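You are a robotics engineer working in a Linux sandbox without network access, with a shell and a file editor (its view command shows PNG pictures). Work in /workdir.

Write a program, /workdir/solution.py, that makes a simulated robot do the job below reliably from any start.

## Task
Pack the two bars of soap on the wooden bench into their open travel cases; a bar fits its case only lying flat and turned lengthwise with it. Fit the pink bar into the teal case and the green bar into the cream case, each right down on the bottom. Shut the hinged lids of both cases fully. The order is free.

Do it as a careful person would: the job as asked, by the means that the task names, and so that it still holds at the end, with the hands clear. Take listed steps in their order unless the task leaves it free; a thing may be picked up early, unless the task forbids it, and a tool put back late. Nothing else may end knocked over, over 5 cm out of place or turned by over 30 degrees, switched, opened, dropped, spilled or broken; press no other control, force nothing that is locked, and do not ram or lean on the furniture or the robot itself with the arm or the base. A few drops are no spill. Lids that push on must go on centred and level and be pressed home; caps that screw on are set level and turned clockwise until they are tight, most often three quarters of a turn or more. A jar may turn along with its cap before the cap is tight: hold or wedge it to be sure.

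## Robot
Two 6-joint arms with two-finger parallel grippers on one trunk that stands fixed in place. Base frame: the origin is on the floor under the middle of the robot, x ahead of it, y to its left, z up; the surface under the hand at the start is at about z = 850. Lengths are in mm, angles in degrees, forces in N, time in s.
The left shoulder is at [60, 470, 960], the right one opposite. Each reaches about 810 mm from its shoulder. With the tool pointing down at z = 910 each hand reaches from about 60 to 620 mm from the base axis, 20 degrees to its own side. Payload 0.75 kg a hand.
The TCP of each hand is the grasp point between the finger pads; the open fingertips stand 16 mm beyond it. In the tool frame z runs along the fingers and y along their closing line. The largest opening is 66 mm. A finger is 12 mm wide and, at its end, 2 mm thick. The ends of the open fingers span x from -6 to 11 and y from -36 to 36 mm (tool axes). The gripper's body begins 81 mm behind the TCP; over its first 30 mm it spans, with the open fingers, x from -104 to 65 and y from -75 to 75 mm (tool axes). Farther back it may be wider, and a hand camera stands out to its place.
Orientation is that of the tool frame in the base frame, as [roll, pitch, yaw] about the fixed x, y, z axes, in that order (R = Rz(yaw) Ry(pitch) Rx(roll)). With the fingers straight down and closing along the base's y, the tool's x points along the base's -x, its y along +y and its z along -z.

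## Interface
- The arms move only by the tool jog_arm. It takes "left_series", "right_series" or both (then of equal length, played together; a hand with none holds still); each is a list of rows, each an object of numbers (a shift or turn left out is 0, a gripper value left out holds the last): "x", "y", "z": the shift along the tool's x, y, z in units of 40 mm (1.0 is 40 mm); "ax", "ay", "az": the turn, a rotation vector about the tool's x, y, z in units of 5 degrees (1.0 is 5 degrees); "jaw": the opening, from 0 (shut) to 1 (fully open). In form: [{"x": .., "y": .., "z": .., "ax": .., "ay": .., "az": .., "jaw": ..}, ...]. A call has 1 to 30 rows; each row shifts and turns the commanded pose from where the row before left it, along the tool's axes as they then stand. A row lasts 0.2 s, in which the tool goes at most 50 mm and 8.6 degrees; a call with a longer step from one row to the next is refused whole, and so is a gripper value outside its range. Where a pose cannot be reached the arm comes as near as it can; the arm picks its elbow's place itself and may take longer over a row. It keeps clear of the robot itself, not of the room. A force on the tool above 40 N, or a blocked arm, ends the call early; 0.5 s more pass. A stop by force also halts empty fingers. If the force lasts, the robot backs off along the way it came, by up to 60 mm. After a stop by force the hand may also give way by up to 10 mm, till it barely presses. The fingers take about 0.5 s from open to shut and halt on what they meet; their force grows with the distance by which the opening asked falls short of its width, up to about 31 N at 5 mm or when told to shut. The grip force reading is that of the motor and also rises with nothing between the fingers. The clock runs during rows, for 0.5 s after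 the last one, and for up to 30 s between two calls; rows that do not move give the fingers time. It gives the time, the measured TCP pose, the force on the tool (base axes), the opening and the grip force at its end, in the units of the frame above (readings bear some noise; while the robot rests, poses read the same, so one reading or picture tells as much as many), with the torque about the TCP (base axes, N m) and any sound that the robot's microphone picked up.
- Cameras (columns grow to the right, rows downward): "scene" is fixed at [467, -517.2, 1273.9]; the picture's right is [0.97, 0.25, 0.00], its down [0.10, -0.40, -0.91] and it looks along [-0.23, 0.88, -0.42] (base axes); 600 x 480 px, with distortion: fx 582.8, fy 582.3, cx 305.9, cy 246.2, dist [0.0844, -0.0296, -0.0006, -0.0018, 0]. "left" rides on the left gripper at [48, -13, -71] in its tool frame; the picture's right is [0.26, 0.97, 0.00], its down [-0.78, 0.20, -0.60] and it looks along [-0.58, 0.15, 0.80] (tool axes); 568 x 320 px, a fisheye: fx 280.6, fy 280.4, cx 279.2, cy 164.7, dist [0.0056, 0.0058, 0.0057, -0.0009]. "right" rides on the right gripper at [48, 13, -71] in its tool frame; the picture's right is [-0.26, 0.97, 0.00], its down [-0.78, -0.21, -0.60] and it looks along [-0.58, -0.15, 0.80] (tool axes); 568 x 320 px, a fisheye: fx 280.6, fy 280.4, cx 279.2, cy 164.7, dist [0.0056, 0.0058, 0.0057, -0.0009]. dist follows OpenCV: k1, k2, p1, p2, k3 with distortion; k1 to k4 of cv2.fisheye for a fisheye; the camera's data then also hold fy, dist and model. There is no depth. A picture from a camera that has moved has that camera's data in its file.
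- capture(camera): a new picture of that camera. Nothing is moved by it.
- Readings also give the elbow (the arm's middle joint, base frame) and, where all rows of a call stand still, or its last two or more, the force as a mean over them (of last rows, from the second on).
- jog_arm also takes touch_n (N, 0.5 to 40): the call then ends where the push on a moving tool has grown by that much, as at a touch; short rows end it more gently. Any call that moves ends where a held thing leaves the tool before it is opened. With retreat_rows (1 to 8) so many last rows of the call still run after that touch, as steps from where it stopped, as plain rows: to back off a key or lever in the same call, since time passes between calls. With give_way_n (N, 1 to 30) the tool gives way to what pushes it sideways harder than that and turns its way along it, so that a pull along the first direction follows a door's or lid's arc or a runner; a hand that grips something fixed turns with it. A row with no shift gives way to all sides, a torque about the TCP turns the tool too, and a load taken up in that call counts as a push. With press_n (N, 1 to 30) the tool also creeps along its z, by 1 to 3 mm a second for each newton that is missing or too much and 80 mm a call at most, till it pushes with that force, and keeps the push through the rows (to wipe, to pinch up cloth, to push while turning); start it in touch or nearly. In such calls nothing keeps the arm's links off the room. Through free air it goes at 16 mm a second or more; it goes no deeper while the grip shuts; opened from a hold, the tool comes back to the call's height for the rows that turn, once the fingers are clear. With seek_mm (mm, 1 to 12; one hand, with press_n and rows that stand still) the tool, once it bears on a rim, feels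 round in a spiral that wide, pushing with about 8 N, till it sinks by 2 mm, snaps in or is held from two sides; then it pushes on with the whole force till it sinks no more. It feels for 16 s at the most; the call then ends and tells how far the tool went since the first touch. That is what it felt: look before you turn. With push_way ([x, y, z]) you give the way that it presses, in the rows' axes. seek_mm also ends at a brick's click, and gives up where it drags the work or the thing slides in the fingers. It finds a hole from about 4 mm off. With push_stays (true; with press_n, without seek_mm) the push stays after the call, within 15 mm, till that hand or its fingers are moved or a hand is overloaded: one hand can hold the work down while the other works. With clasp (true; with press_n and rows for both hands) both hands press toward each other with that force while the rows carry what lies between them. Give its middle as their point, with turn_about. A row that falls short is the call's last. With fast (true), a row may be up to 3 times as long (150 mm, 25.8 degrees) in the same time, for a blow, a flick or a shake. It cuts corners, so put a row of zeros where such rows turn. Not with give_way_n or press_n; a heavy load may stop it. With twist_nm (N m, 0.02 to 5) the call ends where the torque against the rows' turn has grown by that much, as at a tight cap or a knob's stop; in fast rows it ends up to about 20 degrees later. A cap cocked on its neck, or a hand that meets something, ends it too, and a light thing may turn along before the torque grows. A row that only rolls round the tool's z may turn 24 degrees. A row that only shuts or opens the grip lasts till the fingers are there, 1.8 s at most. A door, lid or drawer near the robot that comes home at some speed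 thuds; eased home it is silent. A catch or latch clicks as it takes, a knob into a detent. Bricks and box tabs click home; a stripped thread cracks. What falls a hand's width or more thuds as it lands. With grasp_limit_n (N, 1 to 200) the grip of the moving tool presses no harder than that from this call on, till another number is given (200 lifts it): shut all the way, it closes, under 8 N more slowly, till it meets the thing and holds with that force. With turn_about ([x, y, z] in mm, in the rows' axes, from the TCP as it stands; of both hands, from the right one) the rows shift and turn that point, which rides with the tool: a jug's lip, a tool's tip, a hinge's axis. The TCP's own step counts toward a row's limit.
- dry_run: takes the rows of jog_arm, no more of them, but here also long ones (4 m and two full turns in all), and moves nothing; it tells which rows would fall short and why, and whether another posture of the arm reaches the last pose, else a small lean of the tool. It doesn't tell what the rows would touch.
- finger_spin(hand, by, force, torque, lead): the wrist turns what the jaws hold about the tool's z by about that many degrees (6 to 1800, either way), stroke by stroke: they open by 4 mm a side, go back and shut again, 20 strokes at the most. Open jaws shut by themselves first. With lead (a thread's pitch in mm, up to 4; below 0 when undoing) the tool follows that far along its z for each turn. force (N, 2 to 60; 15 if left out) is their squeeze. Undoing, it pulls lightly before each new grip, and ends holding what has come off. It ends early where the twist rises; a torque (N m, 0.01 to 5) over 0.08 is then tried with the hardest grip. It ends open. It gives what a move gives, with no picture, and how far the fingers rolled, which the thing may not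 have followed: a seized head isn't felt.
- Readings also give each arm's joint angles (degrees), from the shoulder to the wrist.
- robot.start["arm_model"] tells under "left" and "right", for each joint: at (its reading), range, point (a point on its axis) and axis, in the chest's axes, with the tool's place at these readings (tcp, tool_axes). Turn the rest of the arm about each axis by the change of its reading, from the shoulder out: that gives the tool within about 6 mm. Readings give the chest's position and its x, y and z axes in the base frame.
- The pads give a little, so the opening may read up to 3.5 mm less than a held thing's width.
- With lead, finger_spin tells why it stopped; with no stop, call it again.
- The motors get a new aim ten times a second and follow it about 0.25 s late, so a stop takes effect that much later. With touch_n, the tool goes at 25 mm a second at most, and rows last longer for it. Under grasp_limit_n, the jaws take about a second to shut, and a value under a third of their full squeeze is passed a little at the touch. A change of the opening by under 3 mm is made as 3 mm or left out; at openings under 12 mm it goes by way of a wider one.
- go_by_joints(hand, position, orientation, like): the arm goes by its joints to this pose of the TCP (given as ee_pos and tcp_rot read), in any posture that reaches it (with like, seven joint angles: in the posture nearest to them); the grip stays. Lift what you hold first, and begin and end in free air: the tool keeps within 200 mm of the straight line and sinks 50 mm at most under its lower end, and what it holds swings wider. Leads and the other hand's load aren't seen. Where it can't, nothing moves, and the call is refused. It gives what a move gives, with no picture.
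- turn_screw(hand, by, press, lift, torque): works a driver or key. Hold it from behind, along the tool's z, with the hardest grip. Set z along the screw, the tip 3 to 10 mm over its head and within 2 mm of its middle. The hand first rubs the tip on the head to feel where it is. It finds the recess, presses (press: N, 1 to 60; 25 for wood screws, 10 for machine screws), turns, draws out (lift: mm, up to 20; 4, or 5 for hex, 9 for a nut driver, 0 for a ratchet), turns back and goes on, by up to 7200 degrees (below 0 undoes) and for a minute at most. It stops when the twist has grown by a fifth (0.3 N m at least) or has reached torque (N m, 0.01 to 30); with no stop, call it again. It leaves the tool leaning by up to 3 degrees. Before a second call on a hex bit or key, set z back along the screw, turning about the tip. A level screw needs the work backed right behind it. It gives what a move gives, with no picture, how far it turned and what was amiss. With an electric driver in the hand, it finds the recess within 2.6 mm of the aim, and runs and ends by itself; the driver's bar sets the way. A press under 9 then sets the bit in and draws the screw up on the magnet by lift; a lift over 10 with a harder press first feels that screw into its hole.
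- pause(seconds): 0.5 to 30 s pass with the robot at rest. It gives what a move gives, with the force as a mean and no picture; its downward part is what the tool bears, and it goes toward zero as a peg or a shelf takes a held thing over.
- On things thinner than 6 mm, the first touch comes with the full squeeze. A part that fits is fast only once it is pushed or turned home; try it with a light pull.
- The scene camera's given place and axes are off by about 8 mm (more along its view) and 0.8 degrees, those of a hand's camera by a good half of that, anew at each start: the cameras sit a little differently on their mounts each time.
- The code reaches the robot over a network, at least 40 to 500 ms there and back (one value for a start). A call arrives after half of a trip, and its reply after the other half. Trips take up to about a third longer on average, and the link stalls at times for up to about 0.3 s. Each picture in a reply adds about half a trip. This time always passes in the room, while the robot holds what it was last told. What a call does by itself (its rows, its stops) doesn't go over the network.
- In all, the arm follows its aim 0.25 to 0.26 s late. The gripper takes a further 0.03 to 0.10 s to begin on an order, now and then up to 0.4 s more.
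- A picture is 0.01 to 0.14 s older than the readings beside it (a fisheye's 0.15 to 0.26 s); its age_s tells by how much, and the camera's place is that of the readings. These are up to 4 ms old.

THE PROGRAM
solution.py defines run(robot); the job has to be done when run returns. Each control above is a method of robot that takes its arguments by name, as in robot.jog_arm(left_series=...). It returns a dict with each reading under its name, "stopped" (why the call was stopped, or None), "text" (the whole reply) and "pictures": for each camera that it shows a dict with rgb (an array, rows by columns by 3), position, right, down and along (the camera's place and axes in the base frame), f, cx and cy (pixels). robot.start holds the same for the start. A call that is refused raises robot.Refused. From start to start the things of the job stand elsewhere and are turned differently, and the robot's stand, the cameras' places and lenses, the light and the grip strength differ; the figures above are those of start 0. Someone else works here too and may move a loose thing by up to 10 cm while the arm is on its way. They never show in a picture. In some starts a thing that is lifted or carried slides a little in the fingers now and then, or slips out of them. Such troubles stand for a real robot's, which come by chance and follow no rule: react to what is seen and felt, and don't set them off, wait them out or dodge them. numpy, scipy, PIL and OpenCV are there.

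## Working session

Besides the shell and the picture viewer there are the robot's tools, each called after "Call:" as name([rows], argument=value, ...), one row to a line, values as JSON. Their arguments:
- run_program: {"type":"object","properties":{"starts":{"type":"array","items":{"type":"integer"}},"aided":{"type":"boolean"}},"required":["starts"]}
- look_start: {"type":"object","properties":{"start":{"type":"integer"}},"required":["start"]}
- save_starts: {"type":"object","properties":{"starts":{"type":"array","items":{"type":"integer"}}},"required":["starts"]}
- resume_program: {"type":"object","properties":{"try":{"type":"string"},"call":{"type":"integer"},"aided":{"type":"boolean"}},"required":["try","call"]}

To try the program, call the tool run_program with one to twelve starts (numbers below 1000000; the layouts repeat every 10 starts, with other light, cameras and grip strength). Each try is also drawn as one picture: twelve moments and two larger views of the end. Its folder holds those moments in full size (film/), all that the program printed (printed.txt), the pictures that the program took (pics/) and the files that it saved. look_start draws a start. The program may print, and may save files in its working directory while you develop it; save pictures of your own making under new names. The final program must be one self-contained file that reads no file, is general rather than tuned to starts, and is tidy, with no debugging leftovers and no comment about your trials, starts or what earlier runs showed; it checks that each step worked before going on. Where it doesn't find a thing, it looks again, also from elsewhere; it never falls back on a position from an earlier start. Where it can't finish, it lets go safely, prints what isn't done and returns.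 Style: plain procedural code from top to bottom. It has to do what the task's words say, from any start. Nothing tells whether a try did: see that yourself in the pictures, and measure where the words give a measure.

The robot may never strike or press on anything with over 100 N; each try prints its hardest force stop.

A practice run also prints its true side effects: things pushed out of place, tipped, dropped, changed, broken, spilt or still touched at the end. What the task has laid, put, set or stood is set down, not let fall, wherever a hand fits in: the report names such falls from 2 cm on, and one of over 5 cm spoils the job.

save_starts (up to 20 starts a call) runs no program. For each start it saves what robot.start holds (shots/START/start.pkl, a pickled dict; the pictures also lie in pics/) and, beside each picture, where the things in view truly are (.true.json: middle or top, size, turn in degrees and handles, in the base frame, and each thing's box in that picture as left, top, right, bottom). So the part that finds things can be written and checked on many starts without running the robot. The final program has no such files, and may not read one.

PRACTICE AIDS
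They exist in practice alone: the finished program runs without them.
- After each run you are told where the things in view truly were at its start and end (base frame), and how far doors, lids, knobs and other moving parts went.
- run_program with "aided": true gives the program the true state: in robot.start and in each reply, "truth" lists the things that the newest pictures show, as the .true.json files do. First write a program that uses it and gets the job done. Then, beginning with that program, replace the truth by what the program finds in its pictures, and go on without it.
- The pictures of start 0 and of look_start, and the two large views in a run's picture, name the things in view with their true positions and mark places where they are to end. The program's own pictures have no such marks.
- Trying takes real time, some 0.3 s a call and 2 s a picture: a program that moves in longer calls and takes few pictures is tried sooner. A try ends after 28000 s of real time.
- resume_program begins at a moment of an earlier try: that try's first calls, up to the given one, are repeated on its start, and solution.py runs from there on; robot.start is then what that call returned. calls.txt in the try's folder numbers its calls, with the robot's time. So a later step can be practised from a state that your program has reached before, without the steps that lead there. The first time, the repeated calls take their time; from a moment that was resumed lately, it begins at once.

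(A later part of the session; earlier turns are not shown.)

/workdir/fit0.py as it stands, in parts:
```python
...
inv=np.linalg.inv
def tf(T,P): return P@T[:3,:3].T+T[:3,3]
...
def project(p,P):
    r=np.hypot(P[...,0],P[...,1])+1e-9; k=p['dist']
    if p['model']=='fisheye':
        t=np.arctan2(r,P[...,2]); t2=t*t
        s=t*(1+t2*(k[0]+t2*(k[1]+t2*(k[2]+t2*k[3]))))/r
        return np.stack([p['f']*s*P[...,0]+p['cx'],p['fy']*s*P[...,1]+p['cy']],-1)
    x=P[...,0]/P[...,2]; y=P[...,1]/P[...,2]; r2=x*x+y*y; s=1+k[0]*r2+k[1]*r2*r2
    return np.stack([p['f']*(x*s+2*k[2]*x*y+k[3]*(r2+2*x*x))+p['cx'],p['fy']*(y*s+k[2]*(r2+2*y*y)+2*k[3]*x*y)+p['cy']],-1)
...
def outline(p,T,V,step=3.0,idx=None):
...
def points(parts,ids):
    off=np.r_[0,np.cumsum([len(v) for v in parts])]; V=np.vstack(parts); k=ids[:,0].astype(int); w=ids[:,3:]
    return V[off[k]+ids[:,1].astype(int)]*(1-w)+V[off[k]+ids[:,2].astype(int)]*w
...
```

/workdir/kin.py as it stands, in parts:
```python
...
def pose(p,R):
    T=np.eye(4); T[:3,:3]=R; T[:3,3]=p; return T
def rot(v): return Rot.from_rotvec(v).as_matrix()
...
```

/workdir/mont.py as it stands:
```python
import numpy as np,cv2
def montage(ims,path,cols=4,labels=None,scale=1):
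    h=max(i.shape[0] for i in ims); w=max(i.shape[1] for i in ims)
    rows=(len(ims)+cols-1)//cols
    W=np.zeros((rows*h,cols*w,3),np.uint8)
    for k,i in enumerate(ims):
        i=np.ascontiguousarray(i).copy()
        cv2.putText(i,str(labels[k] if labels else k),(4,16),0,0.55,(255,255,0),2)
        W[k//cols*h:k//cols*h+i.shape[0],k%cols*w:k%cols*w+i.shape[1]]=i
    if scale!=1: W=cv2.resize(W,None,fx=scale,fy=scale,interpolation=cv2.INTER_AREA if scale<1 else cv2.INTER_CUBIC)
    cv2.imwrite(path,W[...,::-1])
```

```bash
cd /workdir && cat solution.py && cat a5.py && cat show_truth.py && python3 show_truth.py | head -80
```

```text
import numpy as np
from scipy.spatial.transform import Rotation as Rot
J=[0,1,3,4,5,6]
def pose(p,R):
    T=np.eye(4); T[:3,:3]=R; T[:3,3]=p; return T
def rot(v): return Rot.from_rotvec(v).as_matrix()
def read_pose(r,h): return pose(r[h+'_ee_pos'],Rot.from_euler('xyz',r[h+'_tcp_rot'],degrees=True).as_matrix())
class Arm:
    def __init__(s,start,h):
        m=start['arm_model'][h]
        s.at=np.radians(np.array(m['at'])[J]); s.rng=np.radians(np.array(m['range'])[J])
        s.pt=np.array(m['point'])[J]+[0,0,960]; a=np.array(m['axis'])[J]; s.ax=a/np.linalg.norm(a,axis=1)[:,None]
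        s.T0=pose(np.array(m['tcp'])+[0,0,960],Rot.from_matrix(np.array(m['tool_axes']).T).as_matrix())
    def fk(s,q):
        T=np.eye(4); P=[];A=[]
        for i in range(6):
            P.append(T[:3,:3]@s.pt[i]+T[:3,3]); A.append(T[:3,:3]@s.ax[i])
            R=rot(s.ax[i]*(q[i]-s.at[i])); T=T@pose(s.pt[i]-R@s.pt[i],R)
        T=T@s.T0; P=np.array(P);A=np.array(A)
        return T,np.vstack([np.cross(A,T[:3,3]-P).T,A.T])
    def ik(s,T,q):
        q=np.array(q,float)
        for i in range(50):
            F,Jc=s.fk(q)
            e=np.r_[T[:3,3]-F[:3,3],Rot.from_matrix(T[:3,:3]@F[:3,:3].T).as_rotvec()*200]
            if np.abs(e).max()<1e-3: break
            Jc[3:]*=200
            d=np.linalg.solve(Jc.T@Jc+np.eye(6)*4,Jc.T@e)
            q+=d*min(1,0.3/np.abs(d).max())
        return q,np.abs(e).max()
import pickle
def run(robot):
    log=[('start',None,None,robot.start)]
    rng=np.random.default_rng(1)
    arms={h:Arm(robot.start,h) for h in ('left','right')}
    last=robot.start
    things=robot.start['truth']
    bars=sorted([t['centre'] for t in things if t['name']=='soap bar'],key=lambda c:c[1])
    cases=sorted([t['centre'] for t in things if t['name']=='soap case' and 'centre' in t],key=lambda c:c[1])
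    def go(h,T):
        nonlocal last
        last=robot.go_by_joints(hand=h,position=T[:3,3].tolist(),orientation=Rot.from_matrix(T[:3,:3]).as_euler('xyz',degrees=True).tolist())
        last=robot.pause(seconds=0.5)
    down=np.diag([-1.,1,-1])
    def park(h):
        s=1 if h=='left' else -1
        go(h,pose([300,s*420,1100],down))
    park('left')
    for h,i in (('right',0),('left',1)):
        s=1 if h=='left' else -1
        for target,n in ((cases[i],22),(bars[i],8)):
            k=0; tries=0
            while k<n and tries<2000:
                tries+=1
                target=np.array(target,float)
                rad=target[:2]-[60,s*470]; az=np.arctan2(rad[1],rad[0])
                yaw=az+np.radians(rng.uniform(-100,100))
                tilt=np.radians(rng.uniform(-5,25)); side=np.radians(rng.uniform(-10,10))
                R=rot(np.array([np.sin(az),-np.cos(az),0])*tilt+np.array([np.cos(az),np.sin(az),0])*side)@rot([0,0,yaw])@down
                D=rng.uniform(170,240) if n>10 else rng.uniform(130,200)
                cam=np.array([48,-13*s,-71.]); d=np.array([-48,13*s,95.]); d/=np.linalg.norm(d)
                p=target+[0,0,12]-R@(cam+d*D)
                if p[2]<(990 if n>10 else 950): continue
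                T=pose(p,R)
                q,e=arms[h].ik(T,np.radians(np.array(last[h+'_joint angles'])[J]))
                if e>0.1 or (q<arms[h].rng[:,0]+0.05).any() or (q>arms[h].rng[:,1]-0.05).any() or q[2]>2.8: continue
                try: go(h,T)
                except robot.Refused as ex:
                    print('refused',ex); continue
                c=robot.capture(camera=h)
                log.append((h,T,last,c)); k+=1
        for jaw in (0.75,0.5,0.25,0,1):
            last=robot.jog_arm(**{h+'_series':[{'jaw':jaw},{},{}]})
            log.append((h,None,last,robot.capture(camera=h)))
        park(h)
    log.append(('scene',None,last,robot.capture(camera='scene')))
    pickle.dump(log,open('log.pkl','wb'))
from fit0 import *
from mont import montage
np.set_printoptions(suppress=True,linewidth=200,precision=2)
F=dict(x0=-2.,x1=8.,t0=1.,x2=-26.,x3=16.,ta=20.,tb=20.,y0=0.)
def finger_parts(F,gap):
    v=np.array([[F['x0'],0,16],[F['x1'],0,16],[F['x0'],F['t0'],16],[F['x1'],F['t0'],16],[F['x2'],0,-30],[F['x3'],0,-30],[F['x2'],F['ta'],-30],[F['x3'],F['tb'],-30]])+[0,gap/2+F['y0'],0]
    return [v,v*[1,-1,1]]
groups=[]
for s in range(20):
    d=pickle.load(open(f'shots/{s}/start.pkl','rb'))
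    for h in('left','right'): groups.append([(d['pictures'][h],d[h+'_finger_gap'],inv(cam_pose(d['pictures'][h]))@read_pose(d,h))])
for run in ('004_start2','004_start6'):
    log=pickle.load(open(f'runs/{run}/log.pkl','rb'))
    for h in('left','right'):
        groups.append([(c['pictures'][h],r[h+'_finger_gap'],inv(cam_pose(c['pictures'][h]))@read_pose(r,h)) for hh,T,r,c in log if hh==h and T is None and r[h+'_finger_gap']>10])
print(inv(groups[0][0][2]),inv(groups[1][0][2]))
def meas(p,T,parts,R):
    im=cv2.GaussianBlur(p['rgb'].astype(np.float32),(0,0),0.6).mean(2); ids=[];Q=[];N=[]
    for k,V in enumerate(parts):
        i,j,w,uv,n=outline(p,T,V,2.0)
        P=V[i]*(1-w)+V[j]*w
        ok=(P[:,2]>-15)&(uv[:,1]<310)&(uv[:,0]>5)&(uv[:,0]<563)
        i,j,w,uv,n=i[ok],j[ok],w[ok],uv[ok],n[ok]
        s=np.arange(-R-2,R+2.01,.5); X=(uv[:,None]+n[:,None]*s[:,None]).astype(np.float32)
        pr=cv2.remap(im,X[...,0],X[...,1],cv2.INTER_LINEAR,borderMode=cv2.BORDER_REPLICATE)
        l=np.log(pr+10); g=l[:,6:]-l[:,:-6]; kk=g.argmax(1); ar=np.arange(len(kk)); ok=g[ar,kk]>0.4
        kk=np.clip(kk+3,5,len(s)-6); d=np.maximum(np.diff(pr[ar[:,None],kk[:,None]+np.arange(-5,6)],axis=1),0)**2
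        dd=s[kk]+(d*(np.arange(-5,5)+.5)).sum(1)/(d.sum(1)+1e-9)*.5
        ids.append(np.c_[np.full(len(i),k),i,j,w][ok]);Q.append((uv+n*dd[:,None])[ok]);N.append(n[ok])
    return np.vstack(ids),np.vstack(Q),np.vstack(N)
X=np.zeros((len(groups),6)); keys=list(F)
D=lambda x: inv(pose(x[:3],rot(np.radians(x[3:]))))
for it,R in enumerate((30,25,20,12,8,5,3,3,3,3)):
    n=len(keys)+6*len(groups); H=np.zeros((n,n)); b=np.zeros(n); E=[]
    for gi,g in enumerate(groups):
        for p,gap,T in g:
            ids,Q,N=meas(p,D(X[gi])@T,finger_parts(F,gap),R)
            f=lambda F,x:((project(p,tf(D(x)@T,points(finger_parts(F,gap),ids)))-Q)*N).sum(1)
            e=f(F,X[gi]); w=1/(1+(e/max(.4,R/5))**2)/max(1,R/3)**2; E.append(np.median(abs(e)))
            Jc=np.array([(f({**F,k:F[k]+.01},X[gi])-e)/.01 for k in keys]+[(f(F,X[gi]+np.eye(6)[i]*.01)-e)/.01 for i in range(6)]).T
            ix=np.r_[np.arange(len(keys)),len(keys)+6*gi+np.arange(6)]
            H[np.ix_(ix,ix)]+=Jc.T@(Jc*w[:,None]); b[ix]+=Jc.T@(e*w)
    pw=np.r_[np.zeros(len(keys)),np.tile([1/9]*3+[1/.16]*3,len(groups))]
    d=-np.linalg.solve(H+np.diag(pw+1e-3),b+pw*np.r_[np.zeros(len(keys)),X.ravel()])
    for k,v in zip(keys,d): F[k]+=v
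    X+=d[len(keys):].reshape(-1,6)
    print(R,'med %.2f max %.2f'%(np.median(E),max(E)),{k:round(float(v),2) for k,v in F.items()})
print('mean',X.mean(0),'sd',X.std(0)); print(X[-4:]); print(np.abs(X).max(0))
ims=[draw(p,D(X[gi])@T,finger_parts(F,gap),None) for gi in (0,1,41,42) for p,gap,T in groups[gi][:1]]
montage(ims,'pics/m.png',2,scale=.8)
import json,pickle,sys
for s in range(20):
    d=pickle.load(open(f'shots/{s}/start.pkl','rb'))
    print('==',s,d['left_ee_pos'],d['left_tcp_rot'],d['right_ee_pos'],d['right_tcp_rot'],d['chest position'], d['pictures']['scene']['position'],d['pictures']['scene']['along'],d['pictures']['scene']['f'])
    seen={}
    for c in ['scene','left','right']:
        for t in json.load(open(f'shots/{s}/pics/000_{c}.true.json'))['things']:
            t.pop('box',None)
            seen[json.dumps(t)]=t
    for t in seen.values():
        if 'soap' in t['name'] and 'top' not in t: print('   ',t['name'],t.get('centre'),t.get('size',''),t.get('yaw',''),t.get('pivot',''),t.get('axis',''),t.get('now',''),t.get('handles',''))
    print('    others',[(t['name'],t.get('centre')) for t in seen.values() if 'soap' not in t['name'] and 'tablet'!=t['name'][-6:]])
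== 0 [271.4, 228.0, 1138.0] [179.6, -0.3, 179.9] [289.9, -11.1, 1047.4] [-179.3, -0.4, -179.9] [0.2, -0.1, 959.9] [ 467.  -517.2 1273.9] [-0.2275  0.8808 -0.4152] 582.8
    soap bar [371.0, 390.0, 863.0] [78.0, 50.0, 26.0] -125.0    
    soap case lid [476.0, 264.0, 905.0]   [454.0, 263.0, 881.0] [-0.06, 1.0, 0.0] 125.3 [[496.0, 265.0, 936.0]]
    soap bar [338.0, -53.0, 863.0] [78.0, 50.0, 26.0] 29.0    
    soap case lid [372.0, 98.0, 905.0]   [384.0, 80.0, 881.0] [-0.84, -0.54, 0.0] 125.3 [[361.0, 115.0, 936.0]]
    soap case [401.0, 53.0, 865.0] [94.0, 64.0, 30.0] 32.0    
    soap case [422.0, 261.0, 865.0] [94.0, 64.0, 30.0] -87.0    
    others [('crusher lever', [655.0, -50.0, 968.0]), ('sponge', [560.0, -210.0, 866.0]), ('tablet dish', [545.0, 242.0, 857.0])]
== 1 [302.2, 289.9, 1124.1] [179.7, -0.4, -180.0] [287.3, -38.5, 1047.3] [-179.3, -0.4, 180.0] [0.0, -0.0, 960.0] [ 779.9 -419.8 1228.3] [-0.6045  0.7089 -0.3633] 581.8
    soap bar [308.0, 454.0, 863.0] [78.0, 50.0, 26.0] -143.0    
    soap case lid [398.0, 237.0, 905.0]   [419.0, 244.0, 881.0] [0.33, -0.95, 0.0] 125.3 [[379.0, 230.0, 936.0]]
    soap bar [274.0, -66.0, 863.0] [78.0, 50.0, 26.0] -11.0    
    soap case lid [477.0, 68.0, 905.0]   [484.0, 47.0, 881.0] [-0.95, -0.31, 0.0] 125.3 [[471.0, 87.0, 936.0]]
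    soap case [494.0, 17.0, 865.0] [94.0, 64.0, 30.0] 18.0    
    soap case [449.0, 254.0, 865.0] [94.0, 64.0, 30.0] 109.0    
    others [('tablet dish', [545.0, 233.0, 857.0]), ('sponge', [560.0, -210.0, 866.0])]
== 2 [328.8, 131.0, 1048.4] [179.4, -0.5, 180.0] [313.1, -164.9, 1049.4] [-179.6, -0.4, 179.8] [0.1, 0.0, 959.9] [ 823.1 -368.1 1298.2] [-0.7117  0.5321 -0.4585] 572.9
    soap bar [294.0, 272.0, 863.0] [78.0, 50.0, 26.0] 84.0    
    soap case lid [278.0, 60.0, 905.0]   [300.0, 64.0, 881.0] [0.21, -0.98, 0.0] 125.3 [[259.0, 56.0, 936.0]]
    soap bar [312.0, -135.0, 863.0] [78.0, 50.0, 26.0] 110.0    
    soap case lid [417.0, -46.0, 905.0]   [416.0, -68.0, 881.0] [-1.0, 0.05, 0.0] 125.3 [[418.0, -26.0, 936.0]]
    soap case [331.0, 71.0, 865.0] [94.0, 64.0, 30.0] 102.0    
    soap case [415.0, -100.0, 865.0] [94.0, 64.0, 30.0] -3.0    
    others [('tablet dish', [432.0, 130.0, 857.0]), ('yellow wednesday lid', [520.0, 130.0, 872.0])]
== 3 [316.3, 160.8, 1109.6] [179.6, -0.4, -180.0] [281.3, -69.9, 1047.9] [-179.3, -0.4, -179.9] [0.2, 0.2, 960.0] [ 865.6 -442.6 1274.3] [-0.6764  0.6287 -0.3837] 646.0
    soap bar [412.0, 328.0, 863.0] [78.0, 50.0, 26.0] 24.0    
    soap case lid [503.0, 159.0, 905.0]   [486.0, 145.0, 881.0] [-0.64, 0.76, 0.0] 125.3 [[518.0, 172.0, 936.0]]
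    soap bar [303.0, -192.0, 863.0] [78.0, 50.0, 26.0] -97.0    
    soap case lid [401.0, 23.0, 905.0]   [416.0, 7.0, 881.0] [-0.73, -0.68, 0.0] 125.3 [[387.0, 38.0, 936.0]]
    soap case [438.0, -16.0, 865.0] [94.0, 64.0, 30.0] 43.0    
    soap case [462.0, 124.0, 865.0] [94.0, 64.0, 30.0] -50.0    
    others [('sponge', [560.0, -210.0, 866.0]), ('tablet dish', [580.0, 180.0, 857.0])]
== 4 [364.7, 346.5, 1130.6] [179.8, -0.5, 179.9] [288.5, -28.6, 1047.6] [-179.3, -0.4, 180.0] [0.0, 0.0, 960.0] [ 863.2 -719.1 1482.2] [-0.5214  0.7266 -0.4474] 646.0
    soap bar [346.0, 415.0, 863.0] [78.0, 50.0, 26.0] 139.0    
    soap case lid [359.0, 177.0, 905.0]   [378.0, 188.0, 881.0] [0.53, -0.85, 0.0] 125.3 [[342.0, 166.0, 936.0]]
    soap bar [316.0, -129.0, 863.0] [78.0, 50.0, 26.0] 87.0    
    soap case lid [390.0, -49.0, 905.0]   [390.0, -27.0, 881.0] [1.0, -0.02, 0.0] 125.3 [[389.0, -69.0, 936.0]]
    soap case [391.0, 5.0, 865.0] [94.0, 64.0, 30.0] 179.0    
    soap case [405.0, 205.0, 865.0] [94.0, 64.0, 30.0] 122.0    
    others [('tablet dish', [545.0, 182.0, 857.0]), ('rechargeable battery', [531.0, 535.0, 861.0]), ('crusher lever', [655.0, -100.0, 968.0]), ('rechargeable battery', [552.0, 535.0, 861.0])]
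== 5 [397.9, 266.5, 1049.1] [179.7, -0.7, -180.0] [289.2, -18.4, 1046.6] [-179.2, -0.4, -179.9] [-0.1, -0.1, 960.1] [ 183.3  832.2 1131.1] [ 0.2465 -0.9509 -0.1872] 646.0
    soap bar [390.0, 311.0, 863.0] [78.0, 50.0, 26.0] -154.0    
    soap case lid [528.0, 262.0, 905.0]   [531.0, 241.0, 881.0] [-0.99, -0.12, 0.0] 125.3 [[526.0, 282.0, 936.0]]
    soap bar [450.0, -44.0, 863.0] [78.0, 50.0, 26.0] 157.0    
    soap case lid [523.0, 48.0, 905.0]   [506.0, 62.0, 881.0] [0.62, 0.78, 0.0] 125.3 [[539.0, 36.0, 936.0]]
    soap case [535.0, 209.0, 865.0] [94.0, 64.0, 30.0] 7.0    
    soap case [481.0, 82.0, 865.0] [94.0, 64.0, 30.0] -129.0    
    others [('tablet dish', [595.0, 299.0, 857.0]), ('yellow thursday lid', [683.0, 269.0, 872.0])]
== 6 [340.6, 97.5, 1048.2] [179.4, -0.5, 179.9] [333.6, -118.4, 1048.8] [-179.4, -0.3, 180.0] [-0.1, 0.1, 960.0] [ 732.5 -524.7 1329.1] [-0.5496  0.6896 -0.4715] 585.5
    soap bar [345.0, 292.0, 863.0] [78.0, 50.0, 26.0] 134.0    
    soap case lid [406.0, 44.0, 905.0]   [428.0, 43.0, 881.0] [-0.04, -1.0, 0.0] 125.3 [[386.0, 45.0, 936.0]]
    soap bar [313.0, -197.0, 863.0] [78.0, 50.0, 26.0] 56.0    
    soap case lid [486.0, -101.0, 905.0]   [465.0, -103.0, 881.0] [-0.12, 0.99, 0.0] 125.3 [[506.0, -98.0, 936.0]]
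    soap case [433.0, -107.0, 865.0] [94.0, 64.0, 30.0] -83.0    
    soap case [460.0, 42.0, 865.0] [94.0, 64.0, 30.0] 87.0    
    others [('tablet dish', [545.0, 79.0, 857.0]), ('sponge', [560.0, -260.0, 866.0])]
== 7 [278.7, 80.6, 1093.6] [179.3, -0.3, 180.0] [325.9, -138.8, 1048.6] [-179.4, -0.5, -179.9] [0.2, -0.1, 960.0] [-275.2  507.6 1288.6] [ 0.6669 -0.6464 -0.3706] 646.0
    soap bar [291.0, 217.0, 863.0] [78.0, 50.0, 26.0] 166.0    
    soap case lid [385.0, 28.0, 905.0]   [373.0, 47.0, 881.0] [0.86, 0.51, 0.0] 125.3 [[395.0, 11.0, 936.0]]
    soap bar [313.0, -262.0, 863.0] [78.0, 50.0, 26.0] 31.0    
    soap case lid [317.0, -54.0, 905.0]   [325.0, -74.0, 881.0] [-0.93, -0.36, 0.0] 125.3 [[310.0, -35.0, 936.0]]
    soap case [337.0, -104.0, 865.0] [94.0, 64.0, 30.0] 21.0    
    soap case [357.0, 74.0, 865.0] [94.0, 64.0, 30.0] -149.0    
    others [('sponge', [560.0, -260.0, 866.0]), ('tablet dish', [502.0, 130.0, 857.0])]
== 8 [260.4, 128.0, 1104.3] [179.4, -0.4, 179.9] [331.4, -124.9, 1048.8] [-179.4, -0.4, 180.0] [-0.1, 0.0, 959.9] [ 621.8  583.6 1315.6] [-0.5043 -0.7319 -0.4581] 646.0
    soap bar [316.0, 199.0, 863.0] [78.0, 50.0, 26.0] 12.0    
    soap case lid [364.0, 117.0, 905.0]   [384.0, 109.0, 881.0] [-0.37, -0.93, 0.0] 125.3 [[346.0, 125.0, 936.0]]
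    soap bar [319.0, -208.0, 863.0] [78.0, 50.0, 26.0] 93.0    
    soap case lid [407.0, -89.0, 905.0]   [419.0, -71.0, 881.0] [0.84, -0.54, 0.0] 125.3 [[396.0, -106.0, 936.0]]
    soap case [436.0, -44.0, 865.0] [94.0, 64.0, 30.0] 147.0    
    soap case [414.0, 97.0, 865.0] [94.0, 64.0, 30.0] 68.0    
    others [('sponge', [560.0, -260.0, 866.0]), ('crusher lever', [655.0, -100.0, 968.0]), ('nail brush', [560.0, -350.0, 867.0]), ('yellow sunday lid', [633.0, -21.0, 872.0]), ('tablet dish', [545.0, 99.0, 857.0])]
== 9 [278.9, 78.8, 1048.4] [179.3, -0.3, 179.9] [262.0, -123.1, 1100.5] [-179.5, -0.3, 179.7] [0.2, 0.0, 959.9] [  518.8 -1057.2  1451.9] [-0.2219  0.8859 -0.4074] 646.0
    soap bar [269.0, 244.0, 863.0] [78.0, 50.0, 26.0] -8.0    
    soap case lid [407.0, 81.0, 905.0]   [408.0, 59.0, 881.0] [-1.0, -0.05, 0.0] 125.3 [[407.0, 101.0, 936.0]]
    soap bar [254.0, -260.0, 863.0] [78.0, 50.0, 26.0] -78.0    
    soap case lid [298.0, -145.0, 905.0]   [319.0, -141.0, 881.0] [0.16, -0.99, 0.0] 125.3 [[278.0, -148.0, 936.0]]
    soap case [410.0, 27.0, 865.0] [94.0, 64.0, 30.0] 3.0    
    soap case [351.0, -136.0, 865.0] [94.0, 64.0, 30.0] 99.0    
    others [('tablet dish', [428.0, 130.0, 857.0]), ('yellow friday lid', [516.0, 70.0, 872.0]), ('yellow saturday lid', [516.0, 40.0, 872.0]), ('yellow thursday lid', [516.0, 100.0, 872.0])]
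```

View /workdir/start0/pics/000_scene.png

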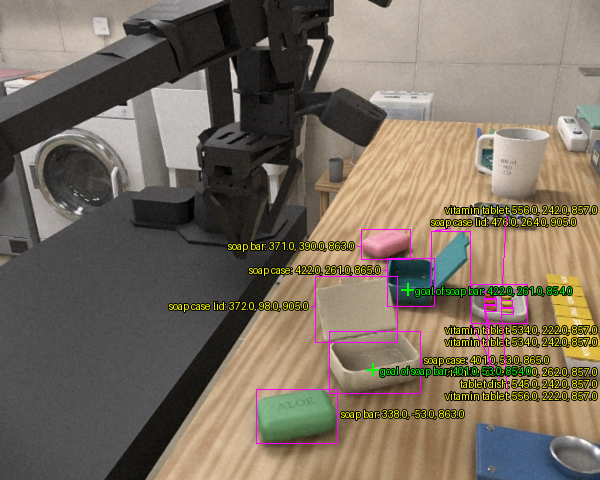

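```bash
cd /workdir && cat > /tmp/m.py <<'E'
import pickle,sys
sys.path.insert(0,'/workdir')
from mont import montage
ims=[];lab=[]
for s in (0,1,5,13,27,38):
    d=pickle.load(open(f'shots/{s}/start.pkl','rb'))
    for h in ('left','right'): ims.append(d['pictures'][h]['rgb']); lab.append(f'{s}{h}')
montage(ims,'pics/m.png',3,lab)
E
python3 /tmp/m.py; cat a3.py; cat a4.py
```

```text
from fit0 import *
import sys
np.set_printoptions(suppress=True,linewidth=200,precision=2)
out=pickle.load(open('fits0.pkl','rb'))
st=pickle.load(open('shots/0/start.pkl','rb')); A={h:Arm(st,h) for h in('left','right')}
def grav(a,q):
    T,Jc=a.fk(q)
    # torque proxies: lever of the wrist and of the TCP about each joint
    w=T[:3,3]-T[:3,2]*120
    Jw=Jc[:3]+np.cross(Jc[3:].T,w-T[:3,3]).T
    return -Jw[2]/np.array([1e9,500,300,100,100,1e9])
def unpack(x): return x[:6],x[6:12],x[12:18],x[18:24].reshape(2,3)
for run in ('004_start2','004_start6'):
  for h in ('right','left'):
    V=[o for o in out if o[0]==run and o[2]==h]; a=A[h]
    data=[]
    for _,k,_,kind,p,r,T,W,e in V:
        parts=bar_parts(G) if kind in('pink','green') else case_parts(G)
        m=measure(p,h,T,parts,kind,3,features(p['rgb'],kind),finger_mask(p,h))
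        q=np.radians(np.array(r[h+'_joint angles'])[J]); F=a.fk(q)[0]
        data.append((p,q,inv(F)@cam_pose(p),grav(a,q),W,int(kind in('pink','green')),points(parts,m[0]),m[1],m[2],k))
    for name,use in (('offsets',0),('offsets+grav',1)):
        def errs(x):
            dq,mt,kg,ob=unpack(x); E=[]
            for p,q,M,g,W,o,P,Q,N,k in data:
                C=a.fk(q+np.radians(dq+kg*g*use))[0]@M@pose(mt[:3],rot(np.radians(mt[3:])))
                Wo=W@pose([ob[o,0],ob[o,1],0],rot([0,0,np.radians(ob[o,2])]))
                E.append(((project(p,tf(inv(C)@Wo,P))-Q)*N).sum(1))
            return E
        def res(x): return np.r_[np.concatenate(errs(x)),x[:6]/10,x[6:9]/5,x[9:12]/.7,x[12:18]/2,x[18:]*10]
        s=least_squares(res,np.zeros(24),loss='soft_l1',f_scale=0.5)
        dq,mt,kg,ob=unpack(s.x)
        print(run,h,name,'dq',dq,'mount',mt,'kg',kg,'ob',ob.ravel())
        print('   med px',np.array([np.median(np.abs(e)) for e in errs(s.x)]))
from fit0 import *
import fit0
from scipy.sparse import lil_matrix
np.set_printoptions(suppress=True,linewidth=200,precision=2)
out=pickle.load(open('fits0.pkl','rb'))
for kinds,keys in ((('green','pink'),['bar_r','bar_h']),(('cream',),None),(('teal',),None)):
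    if keys is None: keys=['b','r','h','rb','lid_a','lid0','lid1','t0','t1','lid_r','tab_a','tab1','tt0','tt1']
    V=[o for o in out if o[3] in kinds]; Ts=[o[6] for o in V]; g=dict(G)
    mk=bar_parts if 'green' in kinds else case_parts
    bias=0
    for it in range(3):
        parts=mk(g); A=[];b=[]; blocks=[]
        dparts=[]
        for key in keys:
            g2=dict(g); g2[key]+=0.05; dparts.append(mk(g2))
        rows=[];res=[]
        for n,o in enumerate(V):
            p=o[4];h=o[2]
            Ts[n],m,e=fit(p,h,Ts[n],parts,o[3],radii=(3,))
            ids,Q,N=m; P=tf(Ts[n],points(parts,ids)); c=P.mean(0)
            f=lambda P:((project(p,P)-Q)*N).sum(1)
            e0=f(P); w=1/np.sqrt(1+(e0/0.5)**2)
            Jp=np.array([(f(tf(delta(np.eye(6)[i]*1e-3,c),P))-e0)/1e-3 for i in range(6)]).T*w[:,None]
            Jg=np.c_[np.array([(f(tf(Ts[n],points(dp,ids)))-e0)/0.05 for dp in dparts]).T,np.ones(len(e0))]*w[:,None]
            Pj=np.eye(len(e0))-Jp@np.linalg.pinv(Jp)
            rows.append(Pj@Jg); res.append(Pj@(e0*w))
        Jg=np.vstack(rows); r=np.concatenate(res)
        H=Jg.T@Jg+np.eye(len(keys)+1)*3
        d=-np.linalg.solve(H,Jg.T@r)
        for k,v in zip(keys,d): g[k]+=v
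        print(kinds,'rms %.3f'%r.std(),{k:round(float(g[k]),2) for k in keys},'bias px %.2f'%d[-1])
    print('  sd',np.sqrt(np.diag(inv(H)))*r.std())
```

View /workdir/pics/m.png

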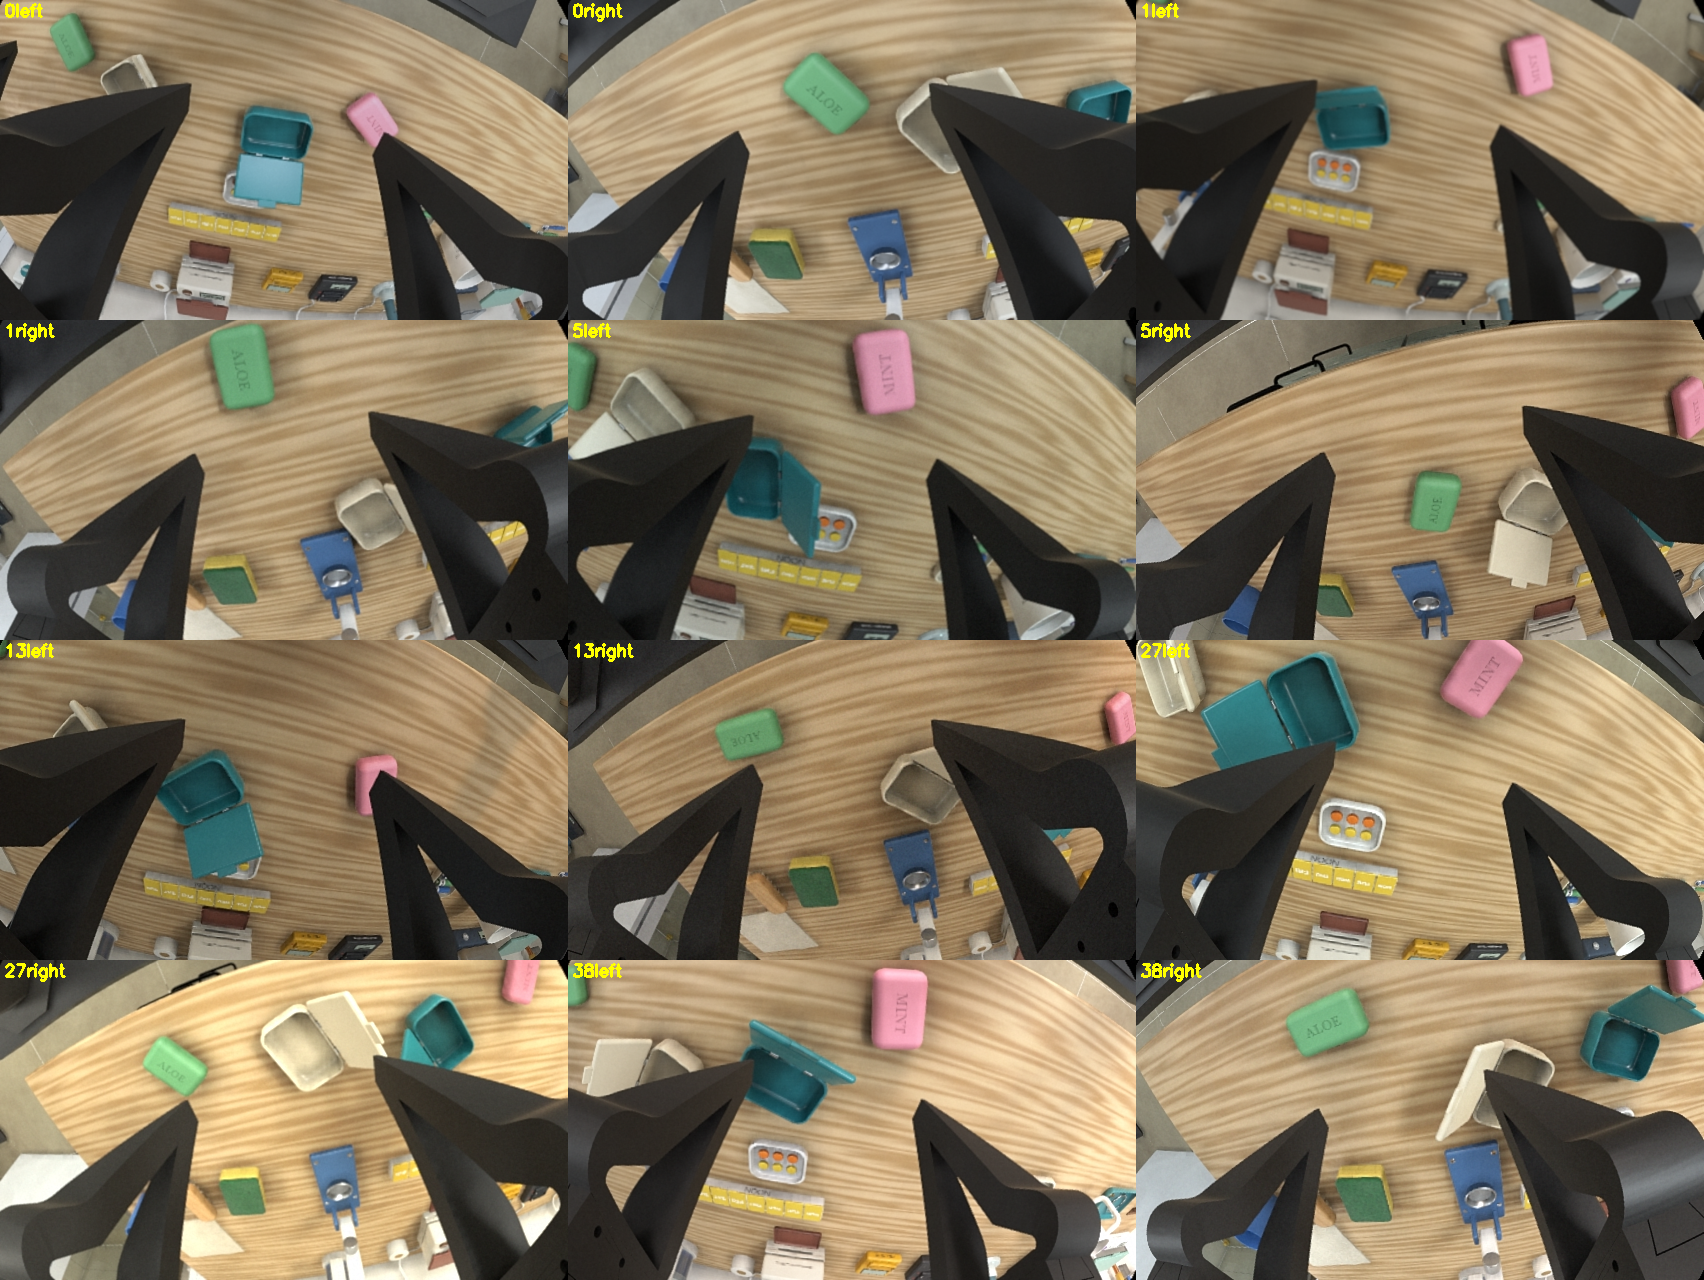

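```bash
cd /workdir && cat > /tmp/m.py <<'E'
import pickle,sys,numpy as np
sys.path.insert(0,'/workdir')
from mont import montage
log=pickle.load(open('runs/004_start2/log.pkl','rb'))
ims=[];lab=[]
for k in (70,66,68,69):
    h,T,r,c=log[k]
    im=(255*(c['pictures'][h]['rgb']/255.)**0.5).astype(np.uint8)
    ims.append(im); lab.append(f"{h} {r[h+'_finger_gap']}")
montage(ims,'pics/m.png',2,lab,scale=1.5)
E
python3 /tmp/m.py; ls runs/004_start2/film | head -20; ls runs
```

```text
00_0s.png
01_18s.png
02_36s.png
03_55s.png
04_76s.png
05_93s.png
06_112s.png
07_132s.png
08_156s.png
09_185s.png
10_217s.png
11_238s.png
002_start0
003_start0
004_start2
004_start6
```

View /workdir/pics/m.png

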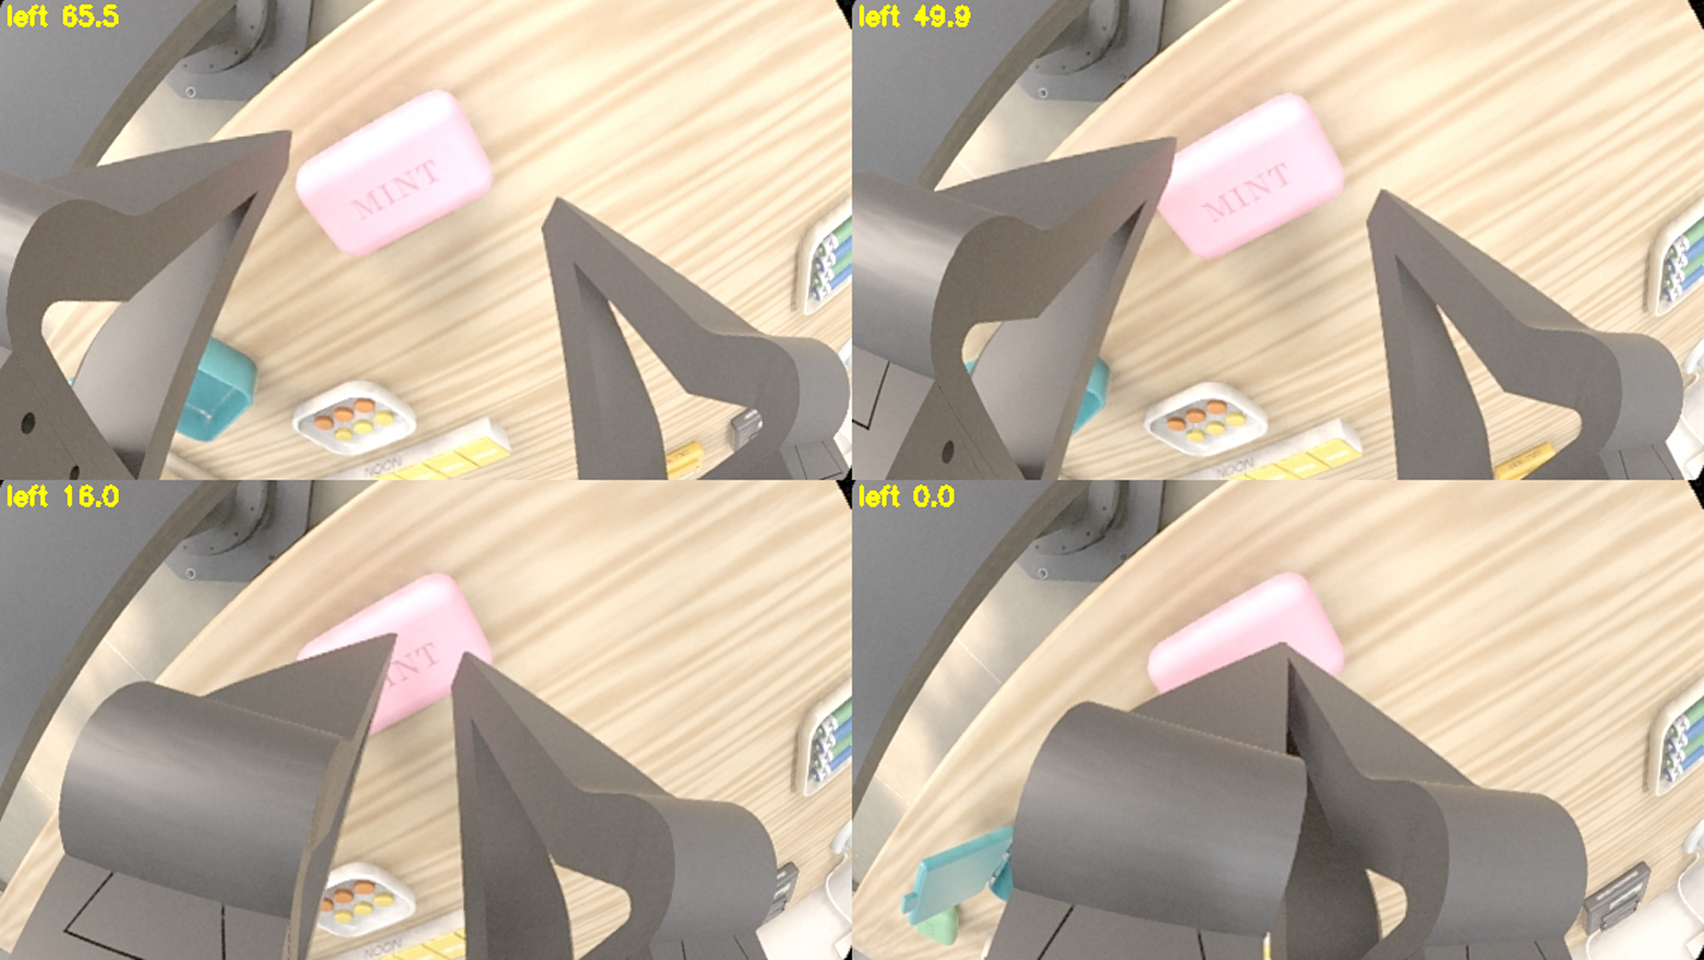

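```bash
cd /workdir && cat > a7.py <<'E'
from fit0 import *
from mont import montage
np.set_printoptions(suppress=True,linewidth=200,precision=2)
V0=np.array([[-3,0.7,16],[7.3,0.7,16],[-3,1.7,16],[7.3,1.7,16],[-11,0.7,-30],[18.3,.7,-30],[-11,16,-30],[18.3,16,-30]],float)
# free: tip x0,x1, y0, t0, tip z, base inner x, base inner y, base outer x,y
F=dict(x0=-3.,x1=7.3,t0=1.,y0=.7,zt=16.,x2=-11.,y2=.7,x3=18.3,tb=16.)
SIG=dict(x0=5,x1=5,t0=5,y0=5,zt=5,x2=20,y2=3,x3=10,tb=10)
F0=dict(F)
def finger_parts(F,gap):
    z=F['zt'];y=F['y0']
    v=np.array([[F['x0'],y,z],[F['x1'],y,z],[F['x0'],y+F['t0'],z],[F['x1'],y+F['t0'],z],[F['x2'],F['y2'],-30],[F['x3'],F['y2']+2,-30],[F['x2'],F['tb'],-30],[F['x3'],F['tb'],-30]])+[0,gap/2,0]
    return [v,v*[1,-1,1]]
MOUNT={h:pose([48,-12.6*s,-70.5],Rot.from_euler('xyz',[-36.62,0,90-14.83*s],degrees=True).as_matrix()) for h,s in(('left',1),('right',-1))}
groups=[]
for s in range(60):
    d=pickle.load(open(f'shots/{s}/start.pkl','rb'))
    for h in('left','right'): groups.append([(d['pictures'][h],d[h+'_finger_gap'],inv(MOUNT[h]))])
for run in ('004_start2','004_start6'):
    log=pickle.load(open(f'runs/{run}/log.pkl','rb'))
    for h in('left','right'):
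        groups.append([(c['pictures'][h],r[h+'_finger_gap'],inv(MOUNT[h])) for hh,T,r,c in log if hh==h and T is None and r[h+'_finger_gap']>20])
def meas(p,T,parts,R):
    im=p.setdefault('g',cv2.GaussianBlur(p['rgb'].astype(np.float32),(0,0),0.6).mean(2)); ids=[];Q=[];N=[]
    for k,V in enumerate(parts):
        i,j,w,uv,n=outline(p,T,V,2.0)
        P=V[i]*(1-w)+V[j]*w
        ok=(P[:,2]>-15)&(uv[:,1]<310)&(uv[:,0]>5)&(uv[:,0]<563)
        i,j,w,uv,n=i[ok],j[ok],w[ok],uv[ok],n[ok]
        s=np.arange(-R-2,R+2.01,.5); X=(uv[:,None]+n[:,None]*s[:,None]).astype(np.float32)
        pr=cv2.remap(im,X[...,0],X[...,1],cv2.INTER_LINEAR,borderMode=cv2.BORDER_REPLICATE)
        l=np.log(pr+10); g=l[:,6:]-l[:,:-6]; kk=g.argmax(1); ar=np.arange(len(kk)); ok=g[ar,kk]>0.4
        kk=np.clip(kk+3,5,len(s)-6); d=np.maximum(np.diff(pr[ar[:,None],kk[:,None]+np.arange(-5,6)],axis=1),0)**2
        dd=s[kk]+(d*(np.arange(-5,5)+.5)).sum(1)/(d.sum(1)+1e-9)*.5
        ids.append(np.c_[np.full(len(i),k),i,j,w][ok]);Q.append((uv+n*dd[:,None])[ok]);N.append(n[ok])
    return np.vstack(ids),np.vstack(Q),np.vstack(N)
X=np.zeros((len(groups),7)); keys=list(F)+['bias']; F['bias']=F0['bias']=0; SIG['bias']=0.3
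D=lambda x: inv(pose(x[:3],rot(np.radians(x[3:6]))))
for it,R in enumerate((30,25,20,12,8,5,3,3,3,3)):
    n=len(keys)+7*len(groups); H=np.zeros((n,n)); b=np.zeros(n); E=[]
    for gi,g in enumerate(groups):
        for p,gap,T in g:
            ids,Q,N=meas(p,D(X[gi])@T,finger_parts(F,gap),R)
            f=lambda F,x:((project(p,tf(D(x)@T,points(finger_parts(F,gap),ids)))-Q)*N).sum(1)+F['bias']+x[6]
            e=f(F,X[gi]); w=1/(1+(e/max(.4,R/5))**2)/max(1,R/3)**2; E.append(np.median(abs(e)))
            Jc=np.array([(f({**F,k:F[k]+.01},X[gi])-e)/.01 for k in keys]+[(f(F,X[gi]+np.eye(7)[i]*.01)-e)/.01 for i in range(7)]).T
            ix=np.r_[np.arange(len(keys)),len(keys)+7*gi+np.arange(7)]
            H[np.ix_(ix,ix)]+=Jc.T@(Jc*w[:,None]); b[ix]+=Jc.T@(e*w)
    pw=np.r_[[1/SIG[k]**2 for k in keys],np.tile([1/6.,1/6.,1/25]+[1/.25]*3+[1/.04],len(groups))]
    d=-np.linalg.solve(H+np.diag(pw),b+pw*np.r_[[F[k]-F0[k] for k in keys],X.ravel()])
    for k,v in zip(keys,d): F[k]+=v
    X+=d[len(keys):].reshape(-1,7)
    print(R,'med %.2f max %.2f'%(np.median(E),max(E)),{k:round(float(v),2) for k,v in F.items()})
print('mean',X.mean(0),'sd',X.std(0)); print('left',X[::2].mean(0),'right',X[1::2].mean(0)); print(X[-4:]); print(np.abs(X).max(0))
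print(np.sqrt(np.diag(inv(H+np.diag(pw))))[:len(keys)+7])
print(np.corrcoef(X.T))
pickle.dump((F,X),open('fing.pkl','wb'))
E
time python3 a7.py; python3 a3.py | grep -v 'med px'
```

```text
30 med 7.17 max 24.17 {'x0': -1.83, 'x1': 7.91, 't0': 2.92, 'y0': 0.28, 'zt': 16.61, 'x2': -17.46, 'y2': 4.15, 'x3': 17.81, 'tb': 20.96, 'bias': -0.03}
25 med 0.82 max 18.56 {'x0': -0.81, 'x1': 8.77, 't0': 2.37, 'y0': -0.41, 'zt': 15.63, 'x2': -17.13, 'y2': 4.02, 'x3': 18.03, 'tb': 21.17, 'bias': -0.01}
20 med 0.22 max 11.27 {'x0': -0.84, 'x1': 8.83, 't0': 1.99, 'y0': -0.39, 'zt': 15.79, 'x2': -17.0, 'y2': 3.96, 'x3': 18.13, 'tb': 21.01, 'bias': -0.0}
12 med 0.17 max 4.80 {'x0': -1.19, 'x1': 8.63, 't0': 1.89, 'y0': -0.18, 'zt': 16.37, 'x2': -17.28, 'y2': 4.11, 'x3': 18.19, 'tb': 20.93, 'bias': -0.04}
8 med 0.12 max 3.39 {'x0': -1.35, 'x1': 8.55, 't0': 1.87, 'y0': -0.09, 'zt': 16.63, 'x2': -17.39, 'y2': 4.15, 'x3': 18.24, 'tb': 20.86, 'bias': -0.09}
5 med 0.10 max 2.94 {'x0': -1.42, 'x1': 8.54, 't0': 1.87, 'y0': -0.08, 'zt': 16.72, 'x2': -17.46, 'y2': 4.16, 'x3': 18.27, 'tb': 20.8, 'bias': -0.18}
3 med 0.09 max 0.92 {'x0': -1.44, 'x1': 8.59, 't0': 1.91, 'y0': -0.12, 'zt': 16.74, 'x2': -17.53, 'y2': 4.15, 'x3': 18.3, 'tb': 20.83, 'bias': -0.31}
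3 med 0.08 max 0.31 {'x0': -1.45, 'x1': 8.59, 't0': 1.92, 'y0': -0.13, 'zt': 16.74, 'x2': -17.54, 'y2': 4.15, 'x3': 18.3, 'tb': 20.83, 'bias': -0.33}
3 med 0.08 max 0.14 {'x0': -1.45, 'x1': 8.59, 't0': 1.92, 'y0': -0.13, 'zt': 16.74, 'x2': -17.54, 'y2': 4.15, 'x3': 18.3, 'tb': 20.82, 'bias': -0.34}
3 med 0.08 max 0.14 {'x0': -1.45, 'x1': 8.59, 't0': 1.92, 'y0': -0.13, 'zt': 16.74, 'x2': -17.54, 'y2': 4.15, 'x3': 18.31, 'tb': 20.8, 'bias': -0.34}
mean [ 0.02  0.02  0.04  0.01  0.04  0.   -0.  ] sd [2.61 2.43 4.96 0.27 0.27 0.3  0.05]
left [ 0.07 -0.28 -0.32  0.05  0.08 -0.1   0.  ] right [-0.04  0.32  0.4  -0.03  0.01  0.1  -0.  ]
[[-1.59  0.95 -0.9   0.07  0.59 -0.19  0.09]
 [ 3.07 -2.29  3.84  0.25  0.04 -0.19 -0.04]
 [ 0.39  0.   -5.35  0.31  0.19 -0.   -0.12]
 [-1.45  1.7   3.3  -0.37 -0.43 -0.07 -0.22]]
[ 8.39  6.86 11.06  0.87  0.99  0.76  0.22]
[0.33 0.33 0.1  0.09 0.4  0.42 0.09 0.29 0.31 0.22 0.38 0.32 0.49 0.16 0.22 0.06 0.15]
[[ 1.    0.16 -0.15  0.07  0.48 -0.18 -0.01]
 [ 0.16  1.    0.1  -0.21 -0.09  0.12  0.16]
 [-0.15  0.1   1.   -0.22 -0.17 -0.03 -0.17]
 [ 0.07 -0.21 -0.22  1.    0.13 -0.13  0.02]
 [ 0.48 -0.09 -0.17  0.13  1.   -0.2   0.12]
 [-0.18  0.12 -0.03 -0.13 -0.2   1.    0.01]
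 [-0.01  0.16 -0.17  0.02  0.12  0.01  1.  ]]
004_start2 right offsets dq [-1.15  0.21 -0.32  1.09  2.71 -5.54] mount [ 3.17 -0.61  2.17  0.38 -0.04 -0.2 ] kg [-0.  0. -0. -0. -0.  0.] ob [-3.   -3.27 -0.31 -0.03  3.68 -0.66]
004_start2 right offsets+grav dq [-1.42  0.7  -2.13  1.11  2.75 -5.59] mount [ 3.54 -1.25  2.83  0.31 -0.1  -0.21] kg [ 0.   -0.31  1.41 -0.31 -0.    0.  ] ob [-0.11 -3.25 -0.48 -0.02  0.5  -0.94]
004_start2 left offsets dq [ 0.76 -0.24  0.57 -3.    0.05 -1.49] mount [-5.87  2.49 -3.96  0.1   3.36 -3.86] kg [ 0. -0.  0.  0. -0.  0.] ob [1.72 0.06 0.05 2.13 0.86 0.05]
004_start2 left offsets+grav dq [ 0.86  0.74  2.02 -3.03  0.11  3.14] mount [-1.8   3.16 -5.13  0.1   0.61 -0.21] kg [-0.   -0.61 -1.87 -0.58  0.44  0.  ] ob [0.1  0.05 0.04 1.43 0.44 0.02]
004_start6 right offsets dq [-0.09  0.3  -0.19 -1.3   1.45 -0.14] mount [-1.88  3.49  1.33 -0.28 -0.07 -0.79] kg [ 0. -0. -0. -0.  0.  0.] ob [ 3.88 -2.19 -0.67 -3.59  0.06 -0.32]
004_start6 right offsets+grav dq [-0.09  1.02 -0.64 -1.27  1.46 -0.19] mount [-1.85  4.18  0.57 -0.27 -0.06 -0.81] kg [ 0.   -0.42  0.13 -0.5  -0.13  0.  ] ob [ 2.86 -1.27 -0.61 -2.11  0.06 -0.23]
004_start6 left offsets dq [ 0.46  0.16  0.13 -3.03  1.13 -3.38] mount [-0.18  1.63 -8.77  0.33  0.6  -0.27] kg [-0.  0.  0.  0. -0. -0.] ob [5.57 2.59 0.79 6.24 0.05 0.61]
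004_start6 left offsets+grav dq [ 0.42  3.27  0.83 -2.95  0.95 -3.39] mount [ -0.51   5.59 -14.96   0.19   0.67  -0.05] kg [ 0.   -1.76 -1.52 -3.   -0.67 -0.  ] ob [3.09 0.6  0.75 3.62 0.04 0.26]
real	0m9.333s
user	0m9.261s
sys	0m0.319s
```

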